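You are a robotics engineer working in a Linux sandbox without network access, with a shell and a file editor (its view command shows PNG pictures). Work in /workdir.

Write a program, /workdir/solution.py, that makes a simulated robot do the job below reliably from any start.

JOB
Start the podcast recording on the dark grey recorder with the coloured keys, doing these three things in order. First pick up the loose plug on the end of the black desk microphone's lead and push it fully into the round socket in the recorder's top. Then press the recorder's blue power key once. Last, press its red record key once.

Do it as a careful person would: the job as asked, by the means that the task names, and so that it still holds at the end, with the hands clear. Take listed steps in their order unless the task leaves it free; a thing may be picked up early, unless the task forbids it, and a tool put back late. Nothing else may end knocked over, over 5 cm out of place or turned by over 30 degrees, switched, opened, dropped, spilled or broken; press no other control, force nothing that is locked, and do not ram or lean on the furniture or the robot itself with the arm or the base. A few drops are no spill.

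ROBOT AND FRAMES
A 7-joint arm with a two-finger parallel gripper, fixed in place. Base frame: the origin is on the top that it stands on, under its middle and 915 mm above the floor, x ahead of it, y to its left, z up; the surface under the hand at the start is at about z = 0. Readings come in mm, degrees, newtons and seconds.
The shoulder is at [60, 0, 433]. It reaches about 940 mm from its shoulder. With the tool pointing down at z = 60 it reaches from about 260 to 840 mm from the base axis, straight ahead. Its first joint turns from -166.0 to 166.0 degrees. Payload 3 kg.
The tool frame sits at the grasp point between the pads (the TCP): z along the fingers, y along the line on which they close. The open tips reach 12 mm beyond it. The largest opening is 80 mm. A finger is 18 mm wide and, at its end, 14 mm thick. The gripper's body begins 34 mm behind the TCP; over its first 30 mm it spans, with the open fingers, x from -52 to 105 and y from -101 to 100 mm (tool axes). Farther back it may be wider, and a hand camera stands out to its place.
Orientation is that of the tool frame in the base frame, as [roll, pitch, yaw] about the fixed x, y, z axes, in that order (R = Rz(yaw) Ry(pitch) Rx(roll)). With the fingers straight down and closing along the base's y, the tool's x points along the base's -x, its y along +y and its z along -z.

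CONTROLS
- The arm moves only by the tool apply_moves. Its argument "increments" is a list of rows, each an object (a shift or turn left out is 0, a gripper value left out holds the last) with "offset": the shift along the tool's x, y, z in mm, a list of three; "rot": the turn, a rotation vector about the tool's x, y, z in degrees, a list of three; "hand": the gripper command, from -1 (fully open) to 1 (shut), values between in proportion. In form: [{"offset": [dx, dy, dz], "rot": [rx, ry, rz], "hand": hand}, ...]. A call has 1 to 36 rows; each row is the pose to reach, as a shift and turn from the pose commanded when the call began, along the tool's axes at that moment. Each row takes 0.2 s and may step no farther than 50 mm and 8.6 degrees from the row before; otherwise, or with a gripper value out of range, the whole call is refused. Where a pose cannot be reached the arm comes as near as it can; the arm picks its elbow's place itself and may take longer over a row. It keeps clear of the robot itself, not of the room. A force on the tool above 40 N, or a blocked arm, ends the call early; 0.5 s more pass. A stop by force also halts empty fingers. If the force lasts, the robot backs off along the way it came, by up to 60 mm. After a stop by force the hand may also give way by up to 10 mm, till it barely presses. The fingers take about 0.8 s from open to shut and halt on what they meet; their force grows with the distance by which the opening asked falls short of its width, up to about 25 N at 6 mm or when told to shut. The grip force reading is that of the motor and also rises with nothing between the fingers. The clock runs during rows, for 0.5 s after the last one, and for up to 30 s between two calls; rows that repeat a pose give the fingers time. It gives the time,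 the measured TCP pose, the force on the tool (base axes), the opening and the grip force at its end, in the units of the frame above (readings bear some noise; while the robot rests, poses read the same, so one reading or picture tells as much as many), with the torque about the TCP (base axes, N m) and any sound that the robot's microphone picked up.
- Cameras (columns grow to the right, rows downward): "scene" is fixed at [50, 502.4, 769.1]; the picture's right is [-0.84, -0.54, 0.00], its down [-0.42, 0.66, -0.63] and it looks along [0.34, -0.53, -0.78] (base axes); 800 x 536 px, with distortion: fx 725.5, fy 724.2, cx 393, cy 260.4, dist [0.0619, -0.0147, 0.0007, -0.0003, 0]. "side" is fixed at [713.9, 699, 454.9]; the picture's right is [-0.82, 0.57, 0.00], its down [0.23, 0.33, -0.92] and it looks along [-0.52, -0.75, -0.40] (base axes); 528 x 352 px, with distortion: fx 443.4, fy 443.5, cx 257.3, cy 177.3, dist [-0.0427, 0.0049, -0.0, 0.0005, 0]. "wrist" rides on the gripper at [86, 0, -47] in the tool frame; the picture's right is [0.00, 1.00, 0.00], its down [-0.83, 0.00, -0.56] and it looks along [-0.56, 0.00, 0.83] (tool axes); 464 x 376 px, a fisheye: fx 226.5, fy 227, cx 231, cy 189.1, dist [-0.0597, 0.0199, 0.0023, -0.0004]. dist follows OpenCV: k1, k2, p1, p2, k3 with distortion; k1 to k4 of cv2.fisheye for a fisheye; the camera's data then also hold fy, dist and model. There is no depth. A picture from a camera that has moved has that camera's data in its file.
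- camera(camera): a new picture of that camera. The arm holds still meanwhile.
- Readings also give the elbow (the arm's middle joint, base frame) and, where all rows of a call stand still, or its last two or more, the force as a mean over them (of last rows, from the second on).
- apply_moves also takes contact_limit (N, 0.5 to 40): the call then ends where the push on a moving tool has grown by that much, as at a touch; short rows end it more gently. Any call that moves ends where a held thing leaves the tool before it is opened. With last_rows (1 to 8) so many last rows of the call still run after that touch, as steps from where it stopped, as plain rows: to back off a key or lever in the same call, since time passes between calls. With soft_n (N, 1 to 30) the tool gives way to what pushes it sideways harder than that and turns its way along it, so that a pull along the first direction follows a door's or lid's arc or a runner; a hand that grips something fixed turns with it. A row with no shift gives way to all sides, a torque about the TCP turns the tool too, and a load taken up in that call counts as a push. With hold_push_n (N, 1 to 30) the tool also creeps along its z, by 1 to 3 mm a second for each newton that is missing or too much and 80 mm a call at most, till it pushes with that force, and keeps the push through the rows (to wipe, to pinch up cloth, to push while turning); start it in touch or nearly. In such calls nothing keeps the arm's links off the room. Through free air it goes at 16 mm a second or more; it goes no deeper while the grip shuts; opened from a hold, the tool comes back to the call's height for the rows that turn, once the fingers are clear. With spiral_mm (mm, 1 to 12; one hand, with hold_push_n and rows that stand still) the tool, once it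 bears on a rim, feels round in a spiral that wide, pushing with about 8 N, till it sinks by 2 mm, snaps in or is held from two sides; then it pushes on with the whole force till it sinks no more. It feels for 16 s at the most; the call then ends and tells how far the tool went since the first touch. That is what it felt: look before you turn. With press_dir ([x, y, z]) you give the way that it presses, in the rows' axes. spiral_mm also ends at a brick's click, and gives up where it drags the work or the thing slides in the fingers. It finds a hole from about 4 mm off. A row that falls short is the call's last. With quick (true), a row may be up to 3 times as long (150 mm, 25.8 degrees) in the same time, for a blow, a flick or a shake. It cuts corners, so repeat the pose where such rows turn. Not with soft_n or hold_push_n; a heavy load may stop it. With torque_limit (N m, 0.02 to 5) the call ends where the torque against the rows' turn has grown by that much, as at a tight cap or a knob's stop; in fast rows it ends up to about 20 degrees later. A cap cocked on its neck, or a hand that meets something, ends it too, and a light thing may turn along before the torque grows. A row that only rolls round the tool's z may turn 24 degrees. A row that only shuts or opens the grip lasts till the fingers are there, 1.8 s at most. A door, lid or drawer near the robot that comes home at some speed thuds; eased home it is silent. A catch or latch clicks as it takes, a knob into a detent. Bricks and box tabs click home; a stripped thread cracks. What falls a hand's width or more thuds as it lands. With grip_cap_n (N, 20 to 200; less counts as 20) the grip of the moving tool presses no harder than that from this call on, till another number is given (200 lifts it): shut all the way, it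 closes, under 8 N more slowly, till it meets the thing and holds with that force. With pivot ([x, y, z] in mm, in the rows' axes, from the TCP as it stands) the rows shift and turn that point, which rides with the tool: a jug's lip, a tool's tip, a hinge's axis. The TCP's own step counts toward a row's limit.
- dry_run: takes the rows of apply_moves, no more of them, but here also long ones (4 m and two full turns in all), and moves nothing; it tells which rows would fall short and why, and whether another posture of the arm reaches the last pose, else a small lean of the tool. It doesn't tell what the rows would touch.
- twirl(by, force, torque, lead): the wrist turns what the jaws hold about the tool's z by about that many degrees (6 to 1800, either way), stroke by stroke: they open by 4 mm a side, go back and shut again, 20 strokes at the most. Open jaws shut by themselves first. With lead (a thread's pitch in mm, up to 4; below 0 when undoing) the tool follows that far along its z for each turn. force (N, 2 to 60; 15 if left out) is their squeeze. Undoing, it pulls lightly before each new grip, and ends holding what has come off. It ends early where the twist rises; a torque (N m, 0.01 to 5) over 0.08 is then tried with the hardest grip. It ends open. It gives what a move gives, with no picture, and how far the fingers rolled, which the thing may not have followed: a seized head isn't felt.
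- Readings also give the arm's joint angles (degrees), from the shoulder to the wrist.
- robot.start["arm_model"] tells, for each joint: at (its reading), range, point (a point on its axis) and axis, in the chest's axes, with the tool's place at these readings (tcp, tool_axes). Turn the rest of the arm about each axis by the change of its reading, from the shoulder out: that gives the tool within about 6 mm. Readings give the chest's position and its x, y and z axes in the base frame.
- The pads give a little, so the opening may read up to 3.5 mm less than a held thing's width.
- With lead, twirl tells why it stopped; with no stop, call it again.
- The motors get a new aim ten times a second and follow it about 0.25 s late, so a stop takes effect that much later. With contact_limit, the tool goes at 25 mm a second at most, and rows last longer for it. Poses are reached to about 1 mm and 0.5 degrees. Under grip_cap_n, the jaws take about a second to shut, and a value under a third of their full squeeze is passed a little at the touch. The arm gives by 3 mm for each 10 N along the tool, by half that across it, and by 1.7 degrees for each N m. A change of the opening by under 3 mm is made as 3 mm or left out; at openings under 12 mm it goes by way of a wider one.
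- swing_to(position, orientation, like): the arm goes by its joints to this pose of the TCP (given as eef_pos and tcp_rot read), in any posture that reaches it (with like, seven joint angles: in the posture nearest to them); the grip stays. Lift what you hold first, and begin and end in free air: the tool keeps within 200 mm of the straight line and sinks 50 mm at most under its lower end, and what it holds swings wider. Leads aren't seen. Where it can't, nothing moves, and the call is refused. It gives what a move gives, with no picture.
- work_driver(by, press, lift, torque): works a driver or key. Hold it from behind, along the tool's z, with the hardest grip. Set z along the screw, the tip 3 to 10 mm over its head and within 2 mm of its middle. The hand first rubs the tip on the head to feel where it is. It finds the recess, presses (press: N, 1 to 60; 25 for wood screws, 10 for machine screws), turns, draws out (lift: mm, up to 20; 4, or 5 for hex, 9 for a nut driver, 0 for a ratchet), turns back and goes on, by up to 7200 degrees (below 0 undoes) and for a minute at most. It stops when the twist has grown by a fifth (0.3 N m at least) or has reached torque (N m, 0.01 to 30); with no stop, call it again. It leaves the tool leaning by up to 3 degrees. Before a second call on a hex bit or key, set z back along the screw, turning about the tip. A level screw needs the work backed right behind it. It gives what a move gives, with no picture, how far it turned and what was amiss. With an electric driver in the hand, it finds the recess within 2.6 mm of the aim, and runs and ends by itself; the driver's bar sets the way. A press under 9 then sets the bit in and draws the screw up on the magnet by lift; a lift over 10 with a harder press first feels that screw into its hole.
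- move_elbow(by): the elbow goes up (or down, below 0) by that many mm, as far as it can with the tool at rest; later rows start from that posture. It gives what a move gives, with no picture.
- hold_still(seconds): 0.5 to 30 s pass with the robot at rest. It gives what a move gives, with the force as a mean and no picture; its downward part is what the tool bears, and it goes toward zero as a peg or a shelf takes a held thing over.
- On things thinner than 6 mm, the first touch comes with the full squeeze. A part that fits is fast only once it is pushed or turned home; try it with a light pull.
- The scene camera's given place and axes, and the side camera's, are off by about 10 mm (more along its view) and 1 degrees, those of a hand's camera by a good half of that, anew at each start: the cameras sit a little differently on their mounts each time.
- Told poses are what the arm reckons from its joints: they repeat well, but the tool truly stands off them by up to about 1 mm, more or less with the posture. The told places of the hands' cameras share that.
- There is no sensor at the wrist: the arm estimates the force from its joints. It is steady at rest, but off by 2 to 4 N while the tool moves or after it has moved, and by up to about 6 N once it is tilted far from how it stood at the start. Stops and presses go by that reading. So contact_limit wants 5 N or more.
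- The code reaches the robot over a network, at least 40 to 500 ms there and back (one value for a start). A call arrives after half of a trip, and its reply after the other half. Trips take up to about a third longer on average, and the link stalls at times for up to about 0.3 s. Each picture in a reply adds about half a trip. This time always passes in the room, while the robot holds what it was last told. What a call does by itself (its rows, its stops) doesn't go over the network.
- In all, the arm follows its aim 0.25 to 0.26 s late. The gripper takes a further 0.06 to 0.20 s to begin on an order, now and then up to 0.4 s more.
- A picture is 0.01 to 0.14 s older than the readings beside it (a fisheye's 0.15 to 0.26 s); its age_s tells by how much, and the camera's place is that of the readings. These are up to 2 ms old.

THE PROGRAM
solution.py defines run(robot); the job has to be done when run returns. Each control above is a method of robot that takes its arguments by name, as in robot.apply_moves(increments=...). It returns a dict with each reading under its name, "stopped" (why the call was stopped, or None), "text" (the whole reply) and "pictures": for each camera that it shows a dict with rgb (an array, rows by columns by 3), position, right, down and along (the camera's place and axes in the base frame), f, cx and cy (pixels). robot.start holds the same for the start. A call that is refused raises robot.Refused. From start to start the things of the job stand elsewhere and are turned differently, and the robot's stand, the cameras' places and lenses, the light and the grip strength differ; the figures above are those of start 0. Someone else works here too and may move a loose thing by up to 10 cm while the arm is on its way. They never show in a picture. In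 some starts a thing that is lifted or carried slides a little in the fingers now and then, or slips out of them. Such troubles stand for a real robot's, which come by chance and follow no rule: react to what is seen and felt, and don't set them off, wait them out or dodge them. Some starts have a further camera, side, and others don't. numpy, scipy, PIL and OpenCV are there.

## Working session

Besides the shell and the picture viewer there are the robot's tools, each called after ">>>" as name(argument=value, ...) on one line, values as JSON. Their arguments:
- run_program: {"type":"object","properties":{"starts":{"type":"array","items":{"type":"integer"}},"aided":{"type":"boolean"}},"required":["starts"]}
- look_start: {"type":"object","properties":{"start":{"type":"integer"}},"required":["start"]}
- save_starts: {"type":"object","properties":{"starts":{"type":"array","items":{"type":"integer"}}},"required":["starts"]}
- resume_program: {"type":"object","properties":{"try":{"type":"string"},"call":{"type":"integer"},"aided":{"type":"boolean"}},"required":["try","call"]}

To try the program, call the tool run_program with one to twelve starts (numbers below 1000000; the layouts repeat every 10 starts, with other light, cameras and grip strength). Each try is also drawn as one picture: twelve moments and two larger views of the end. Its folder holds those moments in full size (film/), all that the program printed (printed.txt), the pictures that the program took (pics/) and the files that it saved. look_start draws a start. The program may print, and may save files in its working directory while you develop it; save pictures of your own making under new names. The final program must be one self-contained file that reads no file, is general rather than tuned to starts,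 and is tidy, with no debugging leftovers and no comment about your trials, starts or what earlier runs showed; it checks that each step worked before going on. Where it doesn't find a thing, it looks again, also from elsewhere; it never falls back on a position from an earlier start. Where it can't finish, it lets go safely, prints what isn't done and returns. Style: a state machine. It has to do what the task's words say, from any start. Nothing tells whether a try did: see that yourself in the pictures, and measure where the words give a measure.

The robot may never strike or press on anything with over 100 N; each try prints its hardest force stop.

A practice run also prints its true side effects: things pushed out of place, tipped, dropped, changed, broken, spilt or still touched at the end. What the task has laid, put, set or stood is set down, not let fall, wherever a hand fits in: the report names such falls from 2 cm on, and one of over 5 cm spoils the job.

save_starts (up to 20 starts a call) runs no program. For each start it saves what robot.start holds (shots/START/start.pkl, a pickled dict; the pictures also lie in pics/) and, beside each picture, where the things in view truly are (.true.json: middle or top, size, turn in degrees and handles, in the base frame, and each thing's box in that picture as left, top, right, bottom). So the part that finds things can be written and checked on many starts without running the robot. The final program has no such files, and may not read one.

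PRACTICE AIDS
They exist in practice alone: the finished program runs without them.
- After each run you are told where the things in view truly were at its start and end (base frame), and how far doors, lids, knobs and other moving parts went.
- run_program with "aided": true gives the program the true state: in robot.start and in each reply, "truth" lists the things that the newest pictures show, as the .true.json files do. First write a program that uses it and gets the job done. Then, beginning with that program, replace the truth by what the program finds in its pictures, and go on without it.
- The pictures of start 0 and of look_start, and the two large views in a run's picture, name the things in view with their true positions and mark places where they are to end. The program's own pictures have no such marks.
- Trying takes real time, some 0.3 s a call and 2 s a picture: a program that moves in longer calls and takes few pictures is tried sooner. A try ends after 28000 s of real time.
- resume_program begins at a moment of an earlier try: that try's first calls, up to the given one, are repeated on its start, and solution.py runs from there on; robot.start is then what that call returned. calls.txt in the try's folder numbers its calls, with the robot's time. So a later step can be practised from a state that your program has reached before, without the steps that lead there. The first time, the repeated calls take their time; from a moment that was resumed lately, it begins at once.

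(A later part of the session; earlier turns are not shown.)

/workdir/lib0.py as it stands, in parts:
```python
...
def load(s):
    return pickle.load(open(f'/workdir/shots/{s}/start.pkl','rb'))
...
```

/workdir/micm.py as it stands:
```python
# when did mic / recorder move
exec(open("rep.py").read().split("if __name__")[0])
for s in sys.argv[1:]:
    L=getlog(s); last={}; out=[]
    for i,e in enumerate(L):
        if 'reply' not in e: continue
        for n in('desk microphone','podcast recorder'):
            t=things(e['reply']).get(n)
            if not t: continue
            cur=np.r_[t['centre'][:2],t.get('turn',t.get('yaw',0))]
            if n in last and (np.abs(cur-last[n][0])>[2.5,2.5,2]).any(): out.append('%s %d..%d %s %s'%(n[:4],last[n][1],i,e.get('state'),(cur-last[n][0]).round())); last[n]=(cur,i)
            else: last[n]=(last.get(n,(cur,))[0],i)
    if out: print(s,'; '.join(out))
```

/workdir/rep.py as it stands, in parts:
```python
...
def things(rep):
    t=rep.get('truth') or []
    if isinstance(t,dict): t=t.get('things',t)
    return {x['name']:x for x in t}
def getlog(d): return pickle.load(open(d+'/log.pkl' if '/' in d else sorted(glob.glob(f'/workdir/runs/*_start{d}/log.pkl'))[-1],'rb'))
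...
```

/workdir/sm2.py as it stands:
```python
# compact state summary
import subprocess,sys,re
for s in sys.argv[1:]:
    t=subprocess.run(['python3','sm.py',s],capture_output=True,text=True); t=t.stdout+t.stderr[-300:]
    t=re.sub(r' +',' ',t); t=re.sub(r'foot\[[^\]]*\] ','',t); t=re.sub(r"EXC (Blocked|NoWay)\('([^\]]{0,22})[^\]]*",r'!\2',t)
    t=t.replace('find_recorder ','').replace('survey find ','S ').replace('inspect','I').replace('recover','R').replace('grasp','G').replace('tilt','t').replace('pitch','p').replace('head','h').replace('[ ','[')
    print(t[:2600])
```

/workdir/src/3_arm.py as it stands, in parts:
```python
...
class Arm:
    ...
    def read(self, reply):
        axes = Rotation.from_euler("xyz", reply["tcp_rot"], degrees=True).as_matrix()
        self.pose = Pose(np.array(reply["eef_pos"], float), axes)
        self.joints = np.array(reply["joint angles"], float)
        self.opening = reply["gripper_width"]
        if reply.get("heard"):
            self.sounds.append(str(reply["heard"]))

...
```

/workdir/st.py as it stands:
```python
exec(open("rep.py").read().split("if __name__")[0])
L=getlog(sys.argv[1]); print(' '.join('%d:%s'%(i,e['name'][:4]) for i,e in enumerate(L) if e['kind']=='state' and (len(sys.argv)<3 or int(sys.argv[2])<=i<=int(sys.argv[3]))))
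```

```bash
cd /workdir; cat src/4_job.py
```

```text
# --------------------------------------------------------------------------------------------- job

class Job:
    """A state machine: each state does one step, checks it, and returns the state that comes next."""

    STEPS = {"plug": "plug in the microphone", "power": "press the power key", "record": "press the record key"}
    MOST_VISITS = defaultdict(lambda: 15, inspect_plug=40, aim=25, press_power=6, press_record=6)
    # Where the hand's camera looks in the recorder's frame, with its heading, distance and tilt.
    OVERVIEWS = (((60, -110, 0), -90, 370, 20), ((70, -50, 0), -15, 380, 25))
    CLOSE_VIEWS = (((40, -110, KEY_Z), 20, 205, 0), ((10, 35, KEY_Z), 15, 200, 15), ((-25, -30, KEY_Z), -140, 205, 0))
    CARRY_RADIUS = 245.0
    # Seen from the recorder, the lead should leave the seated plug towards the back, away from the keys.
    LEAD_AT_SOCKET = 40.0

    def __init__(self, robot):
        self.arm = Arm(robot)
        self.eyes = Eyes(robot, self.arm)
        self.planner = Planner(self.arm, robot.start)
        self.views = [self.eyes.view(camera, picture) for camera, picture in robot.start["pictures"].items()]
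        self.visits = Counter()
        self.done = set()
        self.candidates = []
        self.searched = []
        self.plug = None
        self.lead = None
        self.grip = None
        self.lead_in_hand = 0.0
        self.picked_at = None
        self.misses = 0
        self.sounds_before = 0

    @property
    def recorder(self):
        return self.planner.recorder

    @property
    def microphone(self):
        return self.planner.microphone

    def run(self):
        state = self.find_recorder
        while state is not None:
            self.visits[state] += 1
            if self.visits[state] > self.MOST_VISITS[state.__name__]:
                state = self.give_up
            try:
                state = state()
            except Blocked as reason:
                print(f"Interrupted in {state.__name__}: {reason}")
                state = self.recover

    # Looking

    def look_at(self, point, heading, distance, tilt=0.0):
        """Take a wrist picture with a point in its middle, from about this heading."""
        options = []
        for aside, farther in itertools.product((0, 20, -20, 45, -45, 90, -90, 135, -135), (0, 60, 130)):
            axes = hand_axes(heading + aside, tilt)
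            eye = point - (distance + farther) * axes @ self.eyes.mount.R[:, 2]
            pose = within_reach(Pose(eye - axes @ self.eyes.mount.p, axes), point)
            same = np.linalg.norm(pose.p - self.arm.pose.p) < 40 and angle_between(pose.R[:, 1], self.arm.pose.R[:, 1]) < 15
            options.append((abs(aside) / 5 + farther / 10 + 20 * same, [pose]))
        self.planner.go(options)
        return self.eyes.look()

    def sight_keys(self, view):
        """The recorder's rough place in a view and the pixels of its keys, or None."""
        guess = spot_recorder(view, self.recorder.origin, 350) or self.recorder
        pixels = measure_keys(view, guess)
        return (guess, pixels) if len(pixels) >= 3 else None

    def track_recorder(self, view):
        """Measure the recorder's place anew; returns whether it has moved, or None if it isn't seen."""
        sighting = self.sight_keys(view)
        if sighting is None:
            return None
        recorder, _, misfit = fit_recorder([(view, sighting[1])], sighting[0], self.eyes.errors)
        if misfit > 2:
            return None
        moved = (np.linalg.norm(recorder.point(*KEYS_MIDDLE) - self.recorder.point(*KEYS_MIDDLE)) > 2.5
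                 or abs(wrap(recorder.yaw - self.recorder.yaw)) > 1.5)
        if moved:
            self.planner.recorder = recorder
        return moved

    def locate_microphone(self, views):
        place, score = find_microphone(views, self.recorder, self.recorder.origin, 400)
        self.planner.microphone = place if score > 1.2 else self.microphone

    def microphone_moved(self, views):
        """Whether the microphone shows much better somewhere else than where it was."""
        here, around = (find_microphone(views, self.recorder, self.microphone, half)[1] for half in (16, 128))
        return around > here + 0.8

    def times_searched(self, plug):
        return sum(np.linalg.norm(middle_of(plug) - place) < 40 for place in self.searched)

    # Handling the plug

    def foot_height(self):
        return (self.arm.pose.p + self.arm.pose.R @ self.grip.foot)[2]

    def socket_heading(self):
        return self.recorder.yaw + np.clip(self.LEAD_AT_SOCKET - self.lead_in_hand, -10, 70)

    def stand_off(self):
        """The pose from which the held plug shows against a bare part of the panel, with the keys in view."""
        heading = self.socket_heading()
        return Pose(self.recorder.point(-31, 40, 110) + 41 * level(heading), hand_axes(heading))

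    def carry_to(self, goal):
        """Carry the plug round the microphone, high enough for the lead to clear the recorder but stay slack."""
        start, microphone = self.arm.pose, self.microphone
        first, last = bearing_of(start.p - microphone), bearing_of(goal.p - microphone)
        back = bearing_of(self.recorder.point(-10, 38, 0) - microphone)
        h0, h1 = heading_and_lean(start)[0], heading_and_lean(goal)[0]
        options = []
        for wider, lower in itertools.product((0, 30, -30), (0, 35, 70)):
            poses = []
            for share in np.linspace(0, 1, 7):
                bearing = first + share * (wrap(last - first) - 10)
                height = np.interp(wrap(bearing - back), (-10, 20, 45, 100), (170, 235, 245, 185))
                place = microphone + (self.CARRY_RADIUS + wider) * level(bearing)
                poses.append(within_reach(Pose(at_height(place, max(height - lower, 150)),
                                               hand_axes(h0 + share * (h1 - h0)))))
            options.append((abs(wider) / 6 + lower / 7, poses + [goal]))
        self.arm.move(*self.planner.go_straight(options)[1:], step=25)

    def push_home(self, spiral):
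        """Push the plug down, feeling for the hole; returns whether it has snapped in."""
        self.arm.call([self.arm.pose] * 5, hold_push_n=24, spiral_mm=spiral, press_dir=(-UP @ self.arm.pose.R).tolist())
        return self.arm.heard("snap", self.sounds_before)

    def leave_plug(self):
        """Open the fingers and draw them up and back, away from the lead."""
        self.arm.grip(FULL_OPENING)
        start = self.arm.pose
        back = -unit(start.R[:, 0] * [1, 1, 0])
        steps = (14 * UP + 6 * back, 40 * UP + 40 * back, 100 * UP + 40 * back)
        self.arm.move(*(within_reach(shifted(start, step)) for step in steps), step=12)

    def ways_in(self, plug, ways, floor):
        """The options for taking hold, from ways of holding that are each a drawback, a side and a pitch."""
        approach = plug.axis if plug.axis[2] > 0.7 else UP
        poses = [(drawback, grasp_pose(plug, toward, pitch, floor)) for drawback, toward, pitch in ways]
        return [(drawback, [within_reach(shifted(pose, 90 * approach)), shifted(pose, 15 * approach), pose])
                for drawback, pose in poses if pose is not None and self.planner.room_for(pose, 28) > 0]

    def close_in(self, over, around, widths):
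        """Come down with the widest of these openings that there is room for, and shut the fingers."""
        self.arm.grip(next((width for width in widths if self.planner.room_for(over, width) > 3), 28))
        self.arm.move(over, step=15, tolerance=1.2)
        self.arm.grip(26)
        self.arm.move(around, step=5)
        self.arm.grip(0)
        self.picked_at = self.arm.pose

    def slackened(self, pose, rise, most):
        """The pose raised, and brought nearer to the microphone by so much at most, so that the lead stays slack."""
        out = (pose.p - self.microphone) * [1, 1, 0]
        return shifted(pose, rise * UP - np.clip(np.linalg.norm(out) - self.CARRY_RADIUS, 0, most) * unit(out))

    def put_down(self, down):
        """Bring the hand to the pose in which what it holds rests, or else lower it where it is, and let go."""
        start, over = self.arm.pose, within_reach(shifted(down, 45 * UP))
        with contextlib.suppress(Blocked):
            if np.linalg.norm((down.p - start.p)[:2]) > 45:
                if self.recorder.local(start.p)[1] > -RECORDER_HALF[1] - 20:
                    self.arm.move(within_reach(self.slackened(start, max(140 - start.p[2], 0), 50)), step=12)
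                    self.carry_to(over)
                else:
                    self.arm.move(within_reach(self.slackened(start, 30, 15)), step=12)
                    self.planner.go_straight([(0, [over])])
                self.arm.move(shifted(down, 15 * UP), step=10)
        floors = self.recorder.floor_under(np.array([self.arm.pose.p, down.p]))
        drop = (self.arm.pose.p[2] - floors[0]) - (down.p[2] - floors[1]) + 2
        self.arm.call([shifted(self.arm.pose, -share * drop * UP) for share in np.linspace(0, 1, 21)[1:]],
                      contact_limit=7)
        self.leave_plug()

    def put_back(self):
        """Set the plug down about where it was picked up, allowing for how far it has slid out of the fingers."""
        hang = HANG if self.arm.holds_lead() else -(self.picked_at.R @ self.grip.foot)[2]
        self.put_down(self.slackened(self.picked_at, max(self.plug.foot[2] + hang - self.picked_at.p[2], 0), 15))

    def press(self, name):
        """Press a key once with the shut fingertips."""
        tries = self.visits[getattr(self, f"press_{name}")] - 1
        spot = self.recorder.key(name) + (6 * level(self.recorder.yaw - 90 * tries) if tries > 1 else 0)
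        options = []
        for heading, tilt in itertools.product((-60, -40, -20, -85, -120, -140, 0, 40), (0, 12, 22, 32)):
            axes = hand_axes(self.recorder.yaw + heading, tilt)
            touch = Pose(spot - axes @ [-9 if tilt else 0, 0, 12], axes)
            options.append((abs(heading + 55) / 10 + abs(tilt - 12) / 4,
                            [within_reach(shifted(touch, 110 * UP)), shifted(touch, 40 * UP), touch]))
        self.arm.grip(0)
        _, near, touch = self.planner.go(options)
        moved = self.track_recorder(self.eyes.look())
        if moved is None or moved:
            return self.check
        self.arm.move(near, shifted(touch, 9 * UP), step=20, tolerance=1)
        since = len(self.arm.sounds)
        heights = (*np.arange(8.5, -5.1, -0.5), -5, 5, 15)
        self.arm.call([shifted(touch, height * UP) for height in heights], contact_limit=11 + 2 * tries, last_rows=2)
        if self.arm.heard("click", since):
            self.done.add(name)
        self.arm.move(near)
        return self.next_step() if name in self.done else self.check

    def next_step(self):
        if self.arm.heard("pop", self.sounds_before):
            return self.check
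        if "power" not in self.done:
            return self.press_power
        return self.press_record if "record" not in self.done else self.finish

    # States

    def find_recorder(self):
        self.views = self.views or self.eyes.look_from_afar() + [self.eyes.look()]
        self.planner.recorder = next(filter(None, map(spot_recorder, self.views)), None)
        if self.recorder is None:
            sweep = (30, 30, -90, -30, 60)[self.visits[self.find_recorder] % 5 - 1]
            bearing = bearing_of(self.arm.pose.p - SHOULDER) + sweep
            lookout = Pose(at_height(SHOULDER + 400 * level(bearing), 300), hand_axes(bearing + 180))
            self.arm.move(raised(self.arm.pose, 280), lookout, contact_limit=12)
            self.views = []
            return self.find_recorder
        front = self.recorder.point(0, -110, max(self.arm.pose.p[2], 275))
        self.arm.move(within_reach(Pose(front, self.arm.pose.R)))
        return self.survey

    def survey(self):
        """Measure the recorder's place and the cameras' errors from several sides, and find the microphone."""
        views, sightings, self.views = self.views, [], []
        aside = (0, 20, -20)[(self.visits[self.survey] - 1) % 3]
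        self.arm.grip(FULL_OPENING)
        for lookouts in (self.OVERVIEWS, self.CLOSE_VIEWS):
            for point, heading, distance, tilt in lookouts:
                view = self.look_at(self.recorder.point(*point), self.recorder.yaw + heading + aside, distance, tilt)
                views.append(view)
                sighting = self.sight_keys(view)
                if sighting:
                    self.planner.recorder = sighting[0]
                    sightings.append((view, sighting[1]))
            views += self.eyes.look_from_afar()
            self.locate_microphone(views)
        if not sightings:
            return self.find_recorder
        recorder, errors, misfit = fit_recorder(sightings, self.recorder, self.eyes.errors, ["wrist"])
        if len(sightings) < 3 or misfit > 1.5:
            return self.survey
        for view in views:
            sighting = view.tool is None and self.sight_keys(view)
            if sighting:
                _, errors, _ = fit_recorder(sightings + [(view, sighting[1])], recorder, errors, [view.camera])
        self.planner.recorder, self.eyes.errors = recorder, errors
        for view in views:
            view.correct(errors.get(view.camera, np.zeros(6)))
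        self.locate_microphone(views)
        if self.microphone is None:
            return self.survey
        if "plug" in self.done:
            return self.check
        self.views = views
        return self.find_plug

    def find_plug(self):
        """List the likeliest places of the plug, with those last that have been searched in vain."""
        axes = sum(resting_axes(), [])
        plugs = plug_candidates(self.views, self.recorder, self.microphone, self.microphone, LEAD_LENGTH, axes, 6)
        plugs.sort(key=self.times_searched)
        self.candidates, self.views = self.candidates[:1] + plugs[:3], []
        return self.inspect_plug

    def inspect_plug(self):
        """Look closely at the likeliest place, and measure the plug and its lead if they are there."""
        if not self.candidates:
            return self.survey
        guess = self.candidates.pop(0)
        aside = (0, 45, -45)[self.times_searched(guess) % 3]
        middle = middle_of(guess)
        self.searched.append(middle)
        toward = bearing_of(self.microphone - middle)
        lookouts = ((bearing_of(SHOULDER - middle), 220, 30), (toward - 50, 190, 0), (toward + 40, 190, 0))
        self.arm.grip(FULL_OPENING)
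        try:
            views = [self.look_at(middle, heading + aside, distance, tilt) for heading, distance, tilt in lookouts]
        except NoWay:
            return self.inspect_plug
        score, plug = measure_plug(views, self.recorder, self.microphone, middle)
        if score < 1.33 or np.linalg.norm(middle_of(plug) - middle) > 45:
            if score > 1.05 and self.times_searched(plug) < 2:
                self.candidates.insert(0, plug)
            return self.inspect_plug
        self.plug, self.lead, self.searched = plug, trace_lead(views, plug, self.recorder, 180)[0], []
        return self.survey if self.microphone_moved(views + self.eyes.look_from_afar()) else self.grasp

    def grasp(self):
        """Take the plug so that the fingers miss the bend of its lead, and the lead doesn't hide it from the camera."""
        plug = self.plug
        near, far = lead_bearings(plug, self.lead)
        standing = plug.axis[2] > 0.7
        ways = [(pitch / 5, -UP, pitch) for pitch in (15, 30, 45, 55, 62, 68, 75, 82, 90)]
        for aside, pitch in itertools.product(range(-50, 51, 10) if standing else (), (15, 25, 5, 35, -5, -15)):
            low, high = sorted([-aside, wrap(far - near) - aside])
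            in_the_way = max(abs(aside) - 25, 0) / 3 + max(20 - max(low, -high), 0) / 5
            ways.append((in_the_way + abs(pitch - 15) / 4, level(near + aside), pitch))
        self.candidates = [plug]
        try:
            _, over, around = self.planner.go(self.ways_in(plug, ways, self.recorder.floor_under(plug.foot)))
        except NoWay:
            return self.fetch
        if darkness(self.eyes.look(), PLUG, plug.foot, plug.axis, 2) < 0.25:
            return self.inspect_plug
        self.close_in(over, around, (60, 45) if standing else (40,))
        if not self.arm.holds_plug():
            self.leave_plug()
            return self.inspect_plug
        self.misses, self.planner.leash = 0, LEASH
        self.grip = Plug((plug.foot - self.picked_at.p) @ self.picked_at.R, plug.axis @ self.picked_at.R, 0)
        bend = (self.lead[20] - plug.foot) @ self.picked_at.R @ turn([0, -pitch_of(self.grip), 0])
        self.lead_in_hand = -bearing_of(bend)
        return self.lift

    def fetch(self):
        """The hand can't take the plug where it is: pinch its lead, and lay it down in the open."""
        options = []
        for index, sense in itertools.product(range(5, len(self.lead) - 1, 4), (1, -1)):
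            along = sense * unit(self.lead[index + 1] - self.lead[index - 1])
            piece = Plug(self.lead[index] - GRIP_HEIGHT * along, along, 0)
            ways = [(index / 2 + abs(pitch - 90) / 5, -UP, pitch) for pitch in (90, 75, 60, 105, 120)]
            options += self.ways_in(piece, ways, self.recorder.floor_under(self.lead[index]) - 1)
        _, over, around = self.planner.go(options)
        self.close_in(over, around, (30,))
        if not self.arm.holds_lead():
            self.leave_plug()
            return self.inspect_plug
        self.planner.leash = LEASH + 15 - 4 * np.linalg.norm(self.lead - around.p, axis=1).argmin()
        was = at_height(middle_of(self.plug), self.recorder.floor_under(around.p))
        options = []
        for x, y, aside in itertools.product((-30, 30, 90), (-180, -230), (0, 30, -30, 60, -60, 90, -90)):
            place = self.recorder.point(x, y, 0)
            room = min(box_distance(place, *STAND) - 50, np.linalg.norm((place - SHOULDER)[:2]) - 260,
                       np.linalg.norm(place - was) + 30, 130)
            swing = turn([0, 0, bearing_of(place - self.microphone) - bearing_of(was - self.microphone) + aside])
            options.append((abs(aside) / 6 - room / 4, [Pose(place + swing @ (around.p - was), swing @ around.R)]))
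        (down,), _ = self.planner.choose(options, self.planner.any_way)
        self.put_down(down)
        self.candidates = [Plug(at_height(down.p, 0), UP, 0)]
        return self.inspect_plug

    def lift(self):
        self.arm.move(within_reach(self.slackened(self.arm.pose, 50, 25)), step=12)
        self.grip = fit_held_plug(self.eyes.look(), self.grip)
        return self.carry if self.arm.holds_plug() else self.recover

    def carry(self):
        self.carry_to(self.stand_off())
        return self.aim if self.arm.holds_plug() else self.recover

    def aim(self):
        """Measure the recorder's place and how the plug sits in the fingers, just before the one goes into the other."""
        self.planner.go_straight([(0, [self.stand_off()])])
        view = self.eyes.look()
        moved = self.track_recorder(view)
        if moved is None:
            self.arm.move(within_reach(Pose(self.recorder.point(-10, -20, 170), hand_axes(self.recorder.yaw + 10))))
            moved = self.track_recorder(self.eyes.look())
        if moved is None:
            return self.set_down
        if moved:
            self.arm.move(raised(self.arm.pose, 150))
            return self.aim
        self.grip = fit_held_plug(view, self.grip)
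        return self.insert

    def insert(self):
        options = []
        for aside, slant in itertools.product((0, -20, 20, -45, 40, 60, -70, 80, 100), (0, -4, -8)):
            axes = hand_axes(self.socket_heading() + aside, pitch_of(self.grip) + slant)
            seated = Pose(self.recorder.point(*SOCKET, SEAT_Z) - axes @ self.grip.foot, axes)
            options.append((abs(aside) / 5 - slant, [shifted(seated, rise * UP) for rise in (38, 20, 0)]))
        try:
            _, above, _ = self.planner.go_straight(options)
        except NoWay:
            return self.set_down
        self.arm.move(above, step=9, tolerance=0.8)
        self.sounds_before = len(self.arm.sounds)
        if self.push_home(5 if self.misses == 0 else 8):
            return self.release
        if not self.arm.holds_plug():
            return self.recover
        return self.rock if self.foot_height() < RIM_Z - 4 else self.withdraw

    def rock(self):
        """The plug is in the socket's mouth but jams: rock it, pushing at each slant, and go on where it gives."""
        slant, targets = 0, [-6, 6, -12, 12]
        for _ in range(5):
            target, height = targets.pop(0), self.foot_height()
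            mouth = self.recorder.point(*SOCKET, RIM_Z - 4)
            swings = np.linspace(0, target - slant, math.ceil(abs(target - slant) / 2) + 1)[1:]
            self.arm.call([turned_about(self.arm.pose, mouth, [0, swing, 0]) for swing in swings])
            slant = target
            if self.push_home(1):
                return self.release
            if not self.arm.holds_plug():
                return self.recover
            if self.foot_height() < height - 1.5 and abs(slant) < 15:
                targets = [slant + math.copysign(6, slant)] + [other for other in targets if other * slant < 0]
            if not targets:
                break
        return self.withdraw

    def withdraw(self):
        self.misses += 1
        self.arm.move(shifted(self.arm.pose, (RIM_Z + 22 - self.foot_height()) * UP), step=8)
        if not self.arm.holds_plug():
            return self.recover
        return self.aim if self.misses < 3 else self.set_down

    def set_down(self):
        """Put the plug back where it was, to take it anew."""
        self.put_back()
        return self.survey

    def release(self):
        self.done.add("plug")
        self.sounds_before, self.misses, self.candidates = len(self.arm.sounds), 0, []
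        self.leave_plug()
        return self.check

    def check(self):
        """See that the plug sits in the socket, and where the recorder and the microphone are now."""
        aside = (0, 30, -30)[(self.visits[self.check] - 1) % 3]
        self.arm.grip(FULL_OPENING)
        view = self.look_at(self.recorder.point(-30, 20, 70), self.recorder.yaw - 70 + aside, 200)
        if self.track_recorder(view) is None or self.microphone_moved([view] + self.eyes.look_from_afar()):
            return self.survey
        self.misses = 0 if socket_filled(view, self.recorder) else self.misses + 1
        if self.arm.heard("pop", self.sounds_before) or self.misses == 2:
            self.done.discard("plug")
            return self.survey
        return self.check if self.misses else self.next_step()

    def press_power(self):
        return self.press("power")

    def press_record(self):
        return self.press("record")

    def recover(self):
        """Get clear after a move was cut short or the plug was lost, and take stock."""
        if self.recorder is None:
            return self.find_recorder
        carrying = self.arm.hand == 1 and "plug" not in self.done
        if carrying:
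            self.arm.call([self.arm.pose] * 4)
            if self.arm.holds_plug():
                self.arm.move(within_reach(shifted(self.arm.pose, 30 * UP)), step=10)
                return self.carry if self.visits[self.recover] % 2 else self.set_down
            if self.arm.holds_lead():
                return self.set_down
            self.candidates = [Plug(at_height(self.arm.pose.p, self.recorder.floor_under(self.arm.pose.p)), UP, 0)]
        self.arm.move(raised(self.arm.pose, TRAVEL_HEIGHTS[0]), step=15)
        return self.inspect_plug if carrying else self.survey

    def finish(self):
        self.look_at(self.recorder.point(0, -20, PANEL_Z), self.recorder.yaw - 70, 280, 10)
        print("The microphone is plugged in, and the power key and the record key have each been pressed once.")

    def give_up(self):
        with contextlib.suppress(Blocked):
            if self.arm.holds_plug():
                self.put_back()
        with contextlib.suppress(Blocked):
            self.arm.move(raised(self.arm.pose, TRAVEL_HEIGHTS[0]), step=15)
        print("Not done: " + ", ".join(text for step, text in self.STEPS.items() if step not in self.done) + ".")


def run(robot):
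    Job(robot).run()
```

```bash
cd /workdir; ls runs | tail -20; cat dev/exp.py; cat dev/harness.py; python3 sm2.py 88 92 87; python3 micm.py 88 92
```

```text
012_start61
012_start63
012_start66
013_start70
013_start71
013_start72
013_start73
013_start74
013_start75
014_start76
014_start77
014_start78
014_start79
014_start82
014_start84
015_start83
015_start85
015_start87
015_start88
015_start92

# ---- practice experiment: let go of the plug during the first lifts, to exercise the recovery
_follow = Arm.follow
_DROP = [0, None]
def follow(self, path, *a, **k):
    if _DROP[1] is None: _DROP[1] = np.random.default_rng(int(self.robot.start['pictures']['scene']['rgb'].sum()))
    if _DROP[0] < 4 and _STATE[0] in ('lift', 'carry') and self.holds_plug():
        if len(_DROP) < 3: _DROP.append(_DROP[1].uniform(40, 115))
        n = next((i + 1 for i, p in enumerate(path) if p.p[2] > _DROP[2]), None)
        if n:
            _DROP[0] += 1; z = _DROP.pop()
            _follow(self, path[:n], *a, **k)
            self.grip(40); self.grip(0)
            raise Blocked('let go at z%.0f' % path[n - 1].p[2])
    return _follow(self, path, *a, **k)
Arm.follow = follow


# ---- dev harness
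import pickle, time, functools, traceback
_LOG = []
class _Proxy:
    def __init__(s, r):
        s._r = r; s.Refused = r.Refused
        s.start = {k: v for k, v in r.start.items() if k != 'truth'}
        _LOG.append(dict(kind='start', reply=r.start))
    def __getattr__(s, n):
        f = getattr(s._r, n)
        def g(**kw):
            rep = f(**kw)
            _LOG.append(dict(kind=n, args=kw, reply=rep, state=_STATE[0], opening=_JOB[0].arm.opening))
            return {k: v for k, v in rep.items() if k != 'truth'}
        return g
_STATE = [None]; _JOB = [None]
def _plain(v):
    if isinstance(v, Recorder): return ('rec', *v.origin[:2], v.yaw)
    if isinstance(v, tuple): return tuple(_plain(x) for x in v)
    if isinstance(v, list): return [_plain(x) for x in v]
    if isinstance(v, dict): return {k: _plain(x) for k, x in v.items() if isinstance(k, str)}
    if isinstance(v, (int, float, str, np.ndarray, np.generic, type(None))): return v
    return None
def _wrap(name):
    f = getattr(Job, name)
    @functools.wraps(f)
    def g(self):
        _STATE[0] = name; t = time.process_time(); res = 'exc'
        try:
            nxt = f(self); res = getattr(nxt, '__name__', None); return nxt
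        except Exception as e:
            res = 'exc ' + repr(e); raise
        finally:
            d = _plain(dict(self.__dict__)); d.update(rec=_plain(self.recorder), mic=self.microphone, errors=dict(self.eyes.errors))
            _LOG.append(dict(kind='state', name=name, next=res, job=d, cpu=time.process_time() - t))
    setattr(Job, name, g)
import inspect as _inspect
for _n, _f in list(vars(Job).items()):
    if callable(_f) and _n not in ('run', '__init__') and _f.__code__.co_argcount == 1 and _n not in _HELPERS: _wrap(_n)
def run(robot):
    try:
        _JOB[0] = Job(_Proxy(robot)); _JOB[0].run()
    except Exception: traceback.print_exc()
    finally: pickle.dump(_LOG, open('log.pkl', 'wb'))
88 survey find{10s} I[q0.87 at[-132 -165 25] t3/4 err[0.1 -1.6 1. ]] G[p15 h80] lift[p15 q0.00 err[22.5 -3.8 -14.6] t10/4 !let go at z54')] R[at[-125 -181 144] t13] I I survey find{8s} I I I I I I I survey find{8s} I I I I I survey find{11s} I I I I I I survey find{10s} I I I I I survey find{10s} I I I I survey find{10s} I I I I survey find{10s} I I I I survey find{9s} I[!the arm was blocked; t] R[at[-149 -247 10] t90] survey find{10s} I give_up

92 survey find{10s} I[q1.00 at[101 -203 25] t0/1 err[0.8 0. -0.8]] G[p-4 h-180] lift[p-4 q0.96 err[0.4 2.4 -0.8] t1/1] carry[!let go at z122') thud] R[at[106 -219 25] t0] I[q0.96 at[106 -219 25] t0/1 err[0.7 0.2 -0.7]] G[p-5 h-179] lift[p-5 q0.00 err[13.3 6.1 -36.7] t6/1 !let go at z75')] R[at[123 -225 26] t6] set_down survey find{8s} I[q0.94 at[123 -227 25] t0/1 err[1.1 0.7 0.4]] G[p-5 h179] lift[p-5 q0.00 err[6.1 1.9 -40.7] t0/1 !stopped in row 6: the ] R[at[132 -229 25] t0] set_down survey find{9s} I[q1.00 at[132 -228 25] t0/1 err[-0.1 0.5 -0.2]] G[p-5 h175] lift[p-5 q1.00 err[-0. 2.1 0.2] t2/0] carry[!let go at z101')] R[at[153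 -230 25] t0] I[q0.97 at[153 -230 25] t0/1 err[0.2 0.1 0.1]] G[p-15 h161] lift[p-16 q0.42 err[-2.5 3. -24.9] t1/2] R[at[158 -234 50] t1] set_down[!a pose is out of reach] R[at[156 -234 25] t0] survey find{11s} I[q0.96 at[156 -235 25] t0/1 err[0.8 0.1 0.4]] G[p-15 h161] lift[p-15 q0.00 err[1. -0.9 -33. ] t3/1 !stopped in row 5: the ] R[at[165 -237 40] t3] set_down[!a pose is out of reach] R[at[165 -235 25] t1] survey find{10s} I[q0.86 at[166 -235 25] t1/3 err[1.2 0.2 -0.3]] G[!a pose is out of reach] R[at[166 -233 25] t1] survey find{10s} I[q0.95 at[166 -234 25] t1/1 err[0.5 1.3 1.2]] G[!a pose is out of reach] R[at[166 -234 25] t1] survey find{10s} I[q0.88 at[166 -233 25] t1/3 err[0.5 1. 0.3]] G[!a pose is out of reach] R[at[166 -233 25] t1] survey find{10s} I[q0.96 at[166 -233 25] t1/2 err[0.5 0.8 0.7]] G[!a pose is out of reach] R[at[166 -233 25] t1] survey find{10s} I[q0.93 at[166 -234 25] t1/2 err[0.4 0.5 1. ]] G[!a pose is out of reach] R[at[166 -234 25] t1] survey find{11s} I[q0.78 at[166 -233 25] t1/1 err[0.4 0.8 0.6]] G[!a pose is out of reach] R[at[166 -233 25] t1] survey find{10s} I[q0.94 at[165 -234 25] t1/2 err[0.8 0.8 0.9]] G[!a pose is out of reach] R[at[165 -234 25] t1] survey find{9s} I[q0.89 at[165 -234 25] t1/1 err[0.6 1.1 0.8]] G[!a pose is out of reach] give_up

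87 survey find{10s} I[q0.94 at[44 -228 25] t0/2 err[0.6 -0.4 -0.4]] G[p25 h-39] lift[p25 q0.00 err[4.7 -0.3 -7.6] t1/2 !let go at z43')] R[at[47 -223 56] t1] carry[!let go at z92')] R[at[60 -244 23] t53] I[q0.99 at[60 -244 23] t53/51 err[0.6 -0.6 -0.6]] G[p90 h-23] lift[p90 q0.00 err[37.9 -3.2 -15.2] t13/51 !let go at z68')] R[at[52 -222 27] t13] set_down survey find{8s} I[q0.84 at[50 -232 26] t7/8 err[1.8 -0.8 2. ]] G[p25 h-53] lift[p20 q0.85 err[-2.2 0.2 -1.9] t8/9] carry[!let go at z106')] R[at[48 -246 27] t20] I[q0.92 at[48 -246 27] t20/21 err[1.1 0.2 -0.8]] G[p35 h-33] lift[p55 q0.93 err[-4.9 -0.7 -1.2] t21/31] carry aim[p61 q0.00 err[-4.9 0.8 -0.9] t37/61] insert[z55 t31] rock[z51 t43] withdraw aim[p61 q0.00 err[-2.7 0.5 -1.6] t32/61] insert[z56 t38] rock[z52 t34] withdraw aim[p66 q0.36 err[-7. -0.5 -2.3] t23/66] insert[z44 t59] rock[z46 t74] withdraw set_down survey find{10s} I[q0.85 at[68 -229 27] t17/17 err[1.3 -0.2 0.4]] G[p15 h-5] lift[p15 q0.88 err[-1. 0.1 0.2] t17/17] carry aim[p21 q0.77 err[0.9 -0.9 1.2] t15/21] insert[z50 t7] rock[z52 t10] withdraw aim[p50 q0.65 err[-2.9 0.7 1.3] t24/50] insert[z51 t46] rock[z52 t34] withdraw aim[p16 q0.94 err[-1.7 0.5 4.3] t8/16] insert[z45 t2 snap] release check power[click] record[click] finish

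88 desk 47..48 recover [-5.  8. 14.]; desk 50..51 inspect_plug [-13.  20.  25.]
```

```bash
cd /workdir; cat pv.py; cat tl.py; python3 st.py 015_start88 0 120; python3 tl.py 015_start88 28 60
```

```text
# pv.py RUN i0 i1 [states] : pictures with true plug marked
exec(open("rep.py").read().split("if __name__")[0])
L=getlog(sys.argv[1]); i0,i1=map(int,sys.argv[2:4]); ims=[]
for v in views_of(L):
    if i0<=v.i<=i1 and v.camera=='wrist' and (len(sys.argv)<5 or v.state in sys.argv[4:]):
        im=gam(v.lens['rgb']).copy(); p=v.truth.get('microphone plug')
        if p: cv2.circle(im,tuple(v.project(np.array(p['centre'],float)).round().astype(int)),34,(0,255,0),1)
        ims.append(lab(im,f'{v.i} {v.state}'))
save(tile(ims[:12],4,400)); print(len(ims))
# tl.py RUN i0 i1: timeline with true plug, in recorder frame
exec(open("rep.py").read().split("if __name__")[0])
L=getlog(sys.argv[1]); T={}; rec=None; lastp=None
for i,e in enumerate(L):
    if e['kind']=='state':
        j=e['job']; rec=Recorder(*j['rec'][1:]) if j['rec'] else None; continue
    r=e['reply']; t=things(r); T={**T,**t}
    if not int(sys.argv[2])<=i<=int(sys.argv[3]): continue
    p=t.get('microphone plug'); s='plug%s t%d'%(rec.local(np.array(p['centre'])).round().astype(int),p['tilt']) if p else ''
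    if s==lastp: s=''
    elif s: lastp=s
    if 'eef_pos' in r and e['kind']!='camera':
        P=pose_of(r); h,l=heading_and_lean(P)
        print(i,e['kind'][:2],e['state'][:5],'%.0fs'%r['time_s'],rec.local(P.p).round().astype(int),'h%.0f'%wrap(h-rec.yaw),l.round().astype(int)[:2],'w%.0f'%r['gripper_width'],'F%.0f'%np.linalg.norm(r['force']),r.get('heard') or '',(r['stopped'] or '')[:40],s)
    elif s: print(i,'cam',s)Traceback (most recent call last):
  File "/workdir/st.py", line 2, in <module>
    L=getlog(sys.argv[1]); print(' '.join('%d:%s'%(i,e['name'][:4]) for i,e in enumerate(L) if e['kind']=='state' and (len(sys.argv)<3 or int(sys.argv[2])<=i<=int(sys.argv[3]))))
  File "<string>", line 9, in getlog
IndexError: list index out of range
Traceback (most recent call last):
  File "/workdir/tl.py", line 3, in <module>
    L=getlog(sys.argv[1]); T={}; rec=None; lastp=None
  File "<string>", line 9, in getlog
IndexError: list index out of range
```

```bash
cd /workdir; python3 st.py 88 0 160; python3 tl.py 88 28 62
```

```text
2:find 17:surv 18:find 32:insp 42:gras 46:lift 49:reco 62:insp 63:insp 79:surv 80:find 91:insp 99:insp 106:insp 115:insp 126:insp 139:insp 140:insp 156:surv 157:find
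28 ap inspe 46s [-122 -149  135] h60 [0 0] w80 F1   plug[-132 -165   25] t3
33 ap grasp 51s [-122 -149  170] h60 [0 0] w80 F1   
34 sw grasp 53s [-123 -165  170] h80 [ 4 14] w80 F1   
35 ap grasp 54s [-123 -164  124] h80 [ 4 14] w80 F2   
37 ap grasp 56s [-123 -164  124] h80 [ 4 14] w60 F2   
38 ap grasp 58s [-128 -166   49] h80 [ 3 13] w60 F1   
39 ap grasp 60s [-128 -166   49] h80 [ 3 13] w26 F1   
40 ap grasp 62s [-130 -165   34] h80 [ 4 14] w26 F0   
41 ap grasp 64s [-130 -165   34] h80 [ 4 14] w18 F0   plug[-131 -165   26] t4
43 ap lift 65s [-120 -162   54] h80 [ 4 14] w0 F1   plug[-122 -181   26] t10
44 ap lift 67s [-120 -162   54] h80 [ 4 14] w40 F1   plug[-120 -184   26] t5
45 ap lift 68s [-120 -162   54] h80 [ 4 14] w0 F1   plug[-122 -181   26] t10
47 ap recov 70s [-120 -162   54] h80 [ 4 14] w0 F1   plug[-122 -181   26] t9
48 ap recov 73s [-120 -161  169] h80 [ 4 14] w0 F2   plug[-125 -181  144] t13
50 ap inspe 75s [-120 -162  170] h80 [ 4 14] w80 F2   plug[ -87 -192  139] t19
51 sw inspe 77s [-154 -161  169] h-1 [ 0 30] w80 F5   plug[-181 -197  145] t29
52 ap inspe 78s [-155 -161  161] h-1 [ 0 30] w80 F3   plug[-182 -198  136] t27
54 ap inspe 80s [-154 -161  170] h-1 [ 0 30] w80 F5   plug[-181 -197  145] t29
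55 sw inspe 82s [-102 -172  170] h-30 [0 0] w80 F3   plug[-148 -208  138] t12
56 ap inspe 83s [-101 -173  134] h-30 [0 0] w80 F3   plug[-145 -205  101] t7
58 ap inspe 85s [-101 -173  170] h-30 [0 0] w80 F2   plug[-148 -209  138] t13
59 sw inspe 88s [-110 -143  170] h60 [0 0] w80 F2   plug[-150 -246   10] t90
60 ap inspe 90s [-109 -142  135] h60 [0 0] w80 F1   
```

```bash
cd /workdir; python3 pv.py 88 28 92; ls runs/015_start88/film
```

```text
13
00_0s.png
01_49s.png
02_96s.png
03_133s.png
04_216s.png
05_317s.png
06_453s.png
07_554s.png
08_638s.png
09_727s.png
10_816s.png
11_910s.png
```

View /workdir/view/a.png

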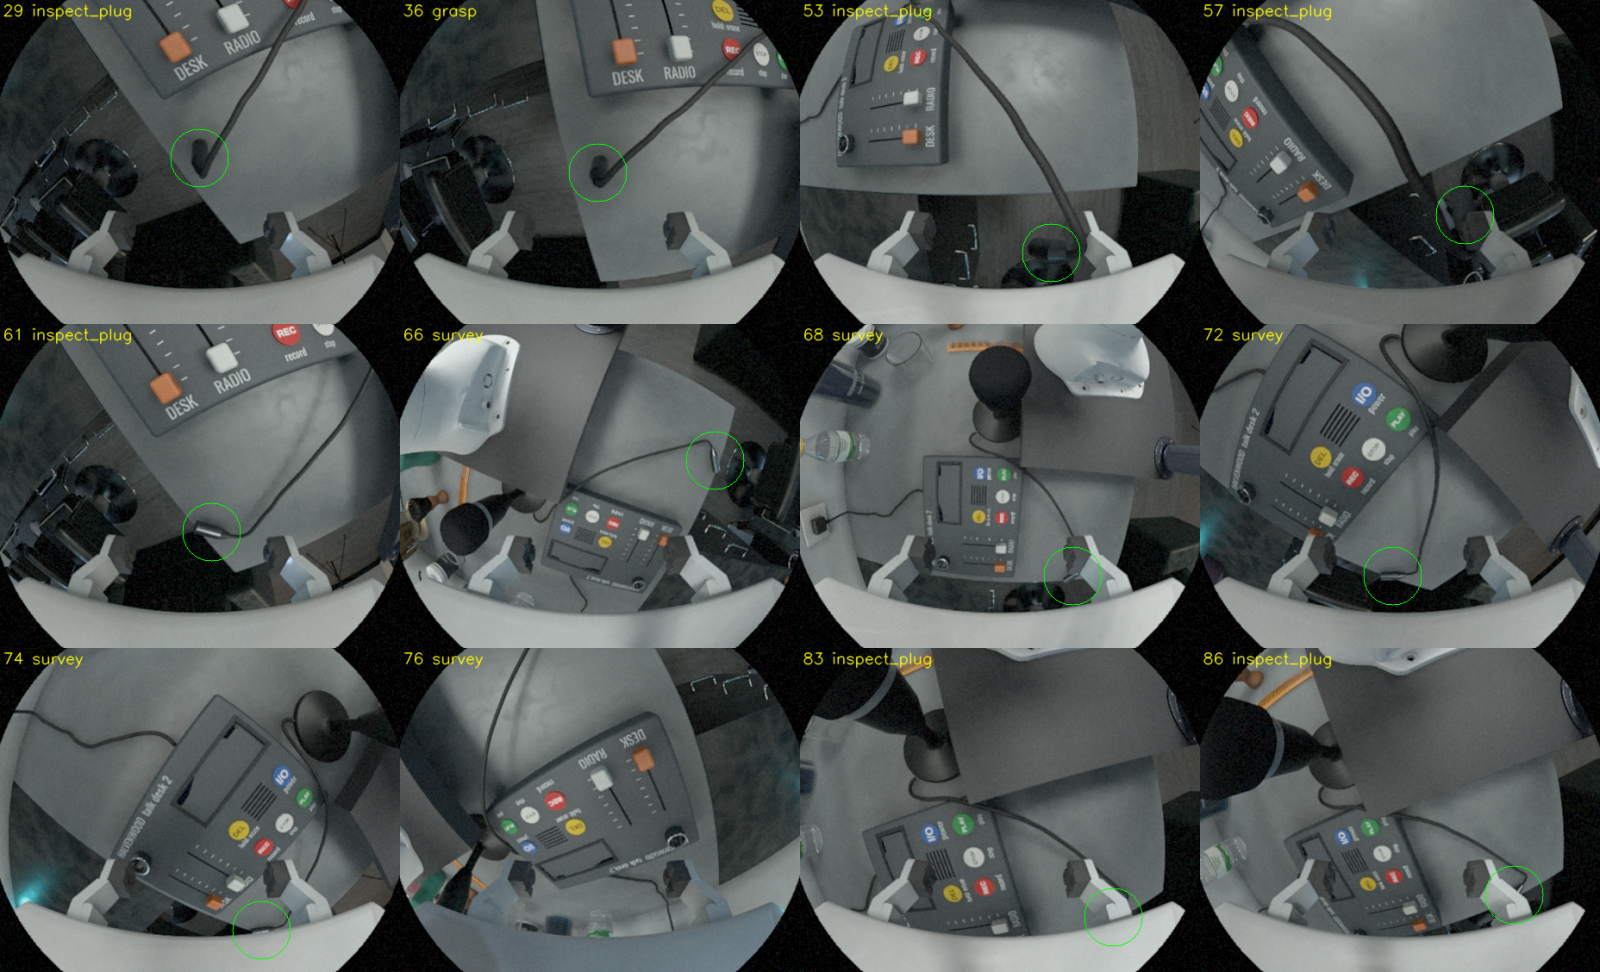

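```bash
cd /workdir; sed -n '/def recover/,/def finish/p' src_v3/4_job.py; sed -n '/def lift/,/def carry(/p' src_v3/4_job.py; cat > t38.py <<'E'
# all losses: opening and heights
exec(open("rep.py").read().split("if __name__")[0])
import glob,os
for d in sorted(glob.glob('runs/0*')):
    if not os.path.exists(d+'/log.pkl') or int(d[5:8])<9: continue
    L=pickle.load(open(d+'/log.pkl','rb')); held=False
    for i,e in enumerate(L):
        if e['kind']!='apply_moves': continue
        r=e['reply']; w=r['gripper_width']; hand=e['args']['increments'][-1]['hand']
        if held and hand==1 and w<14:
            p=things(r).get('microphone plug')
            print(d[5:],i,e['state'],'z%.0f'%r['eef_pos'][2],'w%.1f'%w,(r['stopped'] or '')[:50], p and (np.round(p['centre']-np.array(r['eef_pos'])).astype(int),p['tilt']))
        held= hand==1 and 14<w<22
E
python3 t38.py
```

```text
    def recover(self):
        """Get clear after a move was cut short, and take stock."""
        if self.arm.holds_plug():
            self.arm.move(within_reach(shifted(self.arm.pose, 30 * UP)), step=10)
            return self.carry if self.visits[self.recover] % 2 else self.set_down
        if self.recorder is None:
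            return self.find_recorder
        self.arm.move(raised(self.arm.pose, TRAVEL_HEIGHTS[0]), step=15)
        return self.survey

    def finish(self):
    def lift(self):
        start = self.arm.pose
        out = (start.p - self.microphone) * [1, 1, 0]
        slack = np.clip(np.linalg.norm(out) - self.CARRY_RADIUS, 0, 25) * unit(out)
        self.arm.move(within_reach(shifted(start, 50 * UP - slack)), step=12)
        self.grip = fit_held_plug(self.eyes.look(), self.grip)
        return self.carry if self.arm.holds_plug() else self.recover

    def carry(self):
009_start37 98 lift z78 w4.8 stopped in row 6: the held thing left the tool; th (array([ -2,  16, -34]), 24)
010_start46 45 recover z113 w0.0 stopped in row 4: the held thing left the tool; th (array([ 14,  20, -89]), 49)
010_start48 41 lift z84 w0.0 stopped in row 7: the held thing left the tool; th (array([-17,  -2, -56]), 15)
010_start48 84 lift z83 w4.3 stopped in row 7: the held thing left the tool; th (array([-13,   4, -54]), 7)
012_start58 40 lift z84 w4.5  (array([-13,   5, -45]), 6)
013_start75 43 lift z68 w4.4 stopped in row 4: the held thing left the tool; th (array([-19,   1, -30]), 10)
013_start75 411 lift z85 w0.0 stopped in row 7: the held thing left the tool; th (array([-34,   4, -59]), 12)
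014_start78 138 lift z75 w12.4  (array([ -6,   4, -31]), 8)
015_start88 43 lift z54 w0.0  (array([-19,   1, -28]), 10)
015_start92 129 lift z73 w4.6 stopped in row 6: the held thing left the tool; th (array([ -9,  -5, -48]), 0)
015_start92 212 lift z84 w10.1  (array([ -6,  -2, -34]), 1)
015_start92 266 lift z82 w4.8 stopped in row 5: the held thing left the tool; th (array([ -9,  -5, -41]), 3)
```

```bash
cd /workdir; python3 st.py 92 190 340; python3 tl.py 92 204 312 | grep -v surve | grep -v inspe; cat > t39.py <<'E'
exec(open("rep.py").read().split("if __name__")[0])
L=getlog(sys.argv[1])
for i in range(int(sys.argv[2]),int(sys.argv[3])+1):
    e=L[i]
    if e['kind'] in('apply_moves','swing_to'):
        r=e['reply']; print(i,e['state'],np.round(r['eef_pos']),np.round(r['joint angles']),r['stopped'] or '', [l for l in r['text'].split('\n') if 'short' in l or 'reach' in l][:1])
E
python3 t39.py 92 300 312; python3 -c "
import pickle
L=pickle.load(open('runs/015_start92/log.pkl','rb'));print(L[0]['reply']['arm_model']['range'])"
```

```text
201:insp 211:gras 214:lift 216:reco 221:set_ 223:reco 239:surv 240:find 254:insp 265:gras 267:lift 269:reco 274:set_ 276:reco 291:surv 292:find 306:insp 316:gras 318:reco 334:surv 335:find
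204 ap grasp 293s [ 155 -231  123] h161 [ -3 -19] w80 F1   plug[ 153 -230   25] t0
206 ap grasp 294s [ 155 -231  123] h161 [ -3 -19] w60 F1   
207 ap grasp 296s [ 154 -230   48] h161 [  0 -14] w60 F1   
208 ap grasp 298s [ 154 -230   48] h161 [  0 -14] w26 F1   
209 ap grasp 300s [ 152 -230   35] h161 [  0 -14] w26 F7   plug[ 155 -230   25] t3
210 ap grasp 301s [ 152 -230   35] h161 [  0 -14] w18 F7   plug[ 156 -232   25] t0
212 ap lift 303s [ 153 -231   84] h161 [  0 -14] w10 F1   plug[ 158 -234   50] t1
215 ap recov 305s [ 153 -231   84] h161 [  0 -14] w10 F1   
217 ap set_d 309s [ 153 -231   63] h161 [  0 -14] w10 F1   plug[ 158 -234   30] t1
218 ap set_d 311s [ 153 -231   63] h161 [  0 -14] w80 F1   plug[ 156 -234   25] t0
219 ap set_d 313s [ 175 -237   90] h161 [ -4 -19] w80 F2   
220 ap set_d 314s [ 175 -238   92] h161 [ -3 -20] w80 F1   
222 ap recov 317s [ 176 -238  170] h162 [ -8 -26] w80 F2   
255 ap grasp 369s [ 125 -212  171] h107 [-15  -3] w80 F1   
256 sw grasp 371s [ 157 -233  170] h162 [ -4 -23] w80 F1   
257 ap grasp 372s [ 156 -232  124] h161 [ -3 -20] w80 F2   
259 ap grasp 374s [ 156 -232  124] h161 [ -3 -20] w60 F2   
260 ap grasp 376s [ 156 -235   48] h162 [  1 -14] w60 F1   
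261 ap grasp 377s [ 155 -233   49] h162 [  1 -14] w60 F1   
262 ap grasp 379s [ 155 -233   49] h162 [  1 -14] w26 F2   
263 ap grasp 381s [ 154 -235   35] h161 [  1 -14] w26 F6   plug[ 158 -235   25] t3
264 ap grasp 382s [ 154 -234   35] h161 [  1 -14] w18 F6   plug[ 159 -237   25] t0
266 ap lift 384s [ 156 -234   82] h161 [  1 -14] w5 F1  stopped in row 5: the held thing left th plug[ 165 -237   41] t3
268 ap recov 385s [ 156 -234   82] h161 [  1 -14] w5 F1   plug[ 165 -237   40] t3
270 ap set_d 390s [ 155 -233   66] h161 [  1 -14] w5 F4   plug[ 165 -237   25] t3
271 ap set_d 392s [ 155 -233   67] h161 [  1 -14] w80 F1   plug[ 165 -235   25] t1
272 ap set_d 394s [ 176 -241   90] h161 [ -3 -20] w80 F1   
273 ap set_d 395s [ 175 -241   90] h161 [ -3 -20] w80 F1   
275 ap recov 398s [ 176 -241  170] h162 [ -7 -27] w80 F1   
307 ap grasp 447s [ 126 -217  170] h108 [-15  -3] w80 F1   
308 sw grasp 449s [ 165 -229  170] h159 [ -3 -26] w80 F1   
309 ap grasp 450s [ 165 -229  122] h159 [ -1 -22] w80 F2   
311 ap grasp 452s [ 165 -229  122] h159 [ -1 -22] w60 F2   
312 ap grasp 454s [ 165 -233   48] h159 [  3 -16] w60 F1   
300 inspect_plug [209. 202. 170.] [ 52.  -2.   1. 170.  -0.  31. -29.]  []
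301 inspect_plug [227. 207. 170.] [  52.   -2.   -1.  170.    0.   27. -102.]  []
302 inspect_plug [226. 207. 131.] [  51.    9.   -0.  169.   -0.   15. -101.]  []
307 grasp [226. 207. 170.] [  51.   -2.    0.  170.    0.   27. -102.]  []
308 grasp [189. 188. 170.] [  53.   -2.   -1.  170.   15.   38. -165.]  []
309 grasp [189. 188. 122.] [  48.   10.    7.  169.   24.   22. -173.]  []
311 grasp [189. 188. 122.] [  48.   10.    7.  169.   24.   22. -173.]  []
312 grasp [186. 191.  48.] [  32.   34.   23.  165.   36.   -4. -188.]  []
[[-164.0, 164.0], [-99.0, 99.0], [-164.0, 164.0], [6.0, 174.0], [-164.0, 164.0], [-33.0, 179.0], [-209.0, 119.0]]
```

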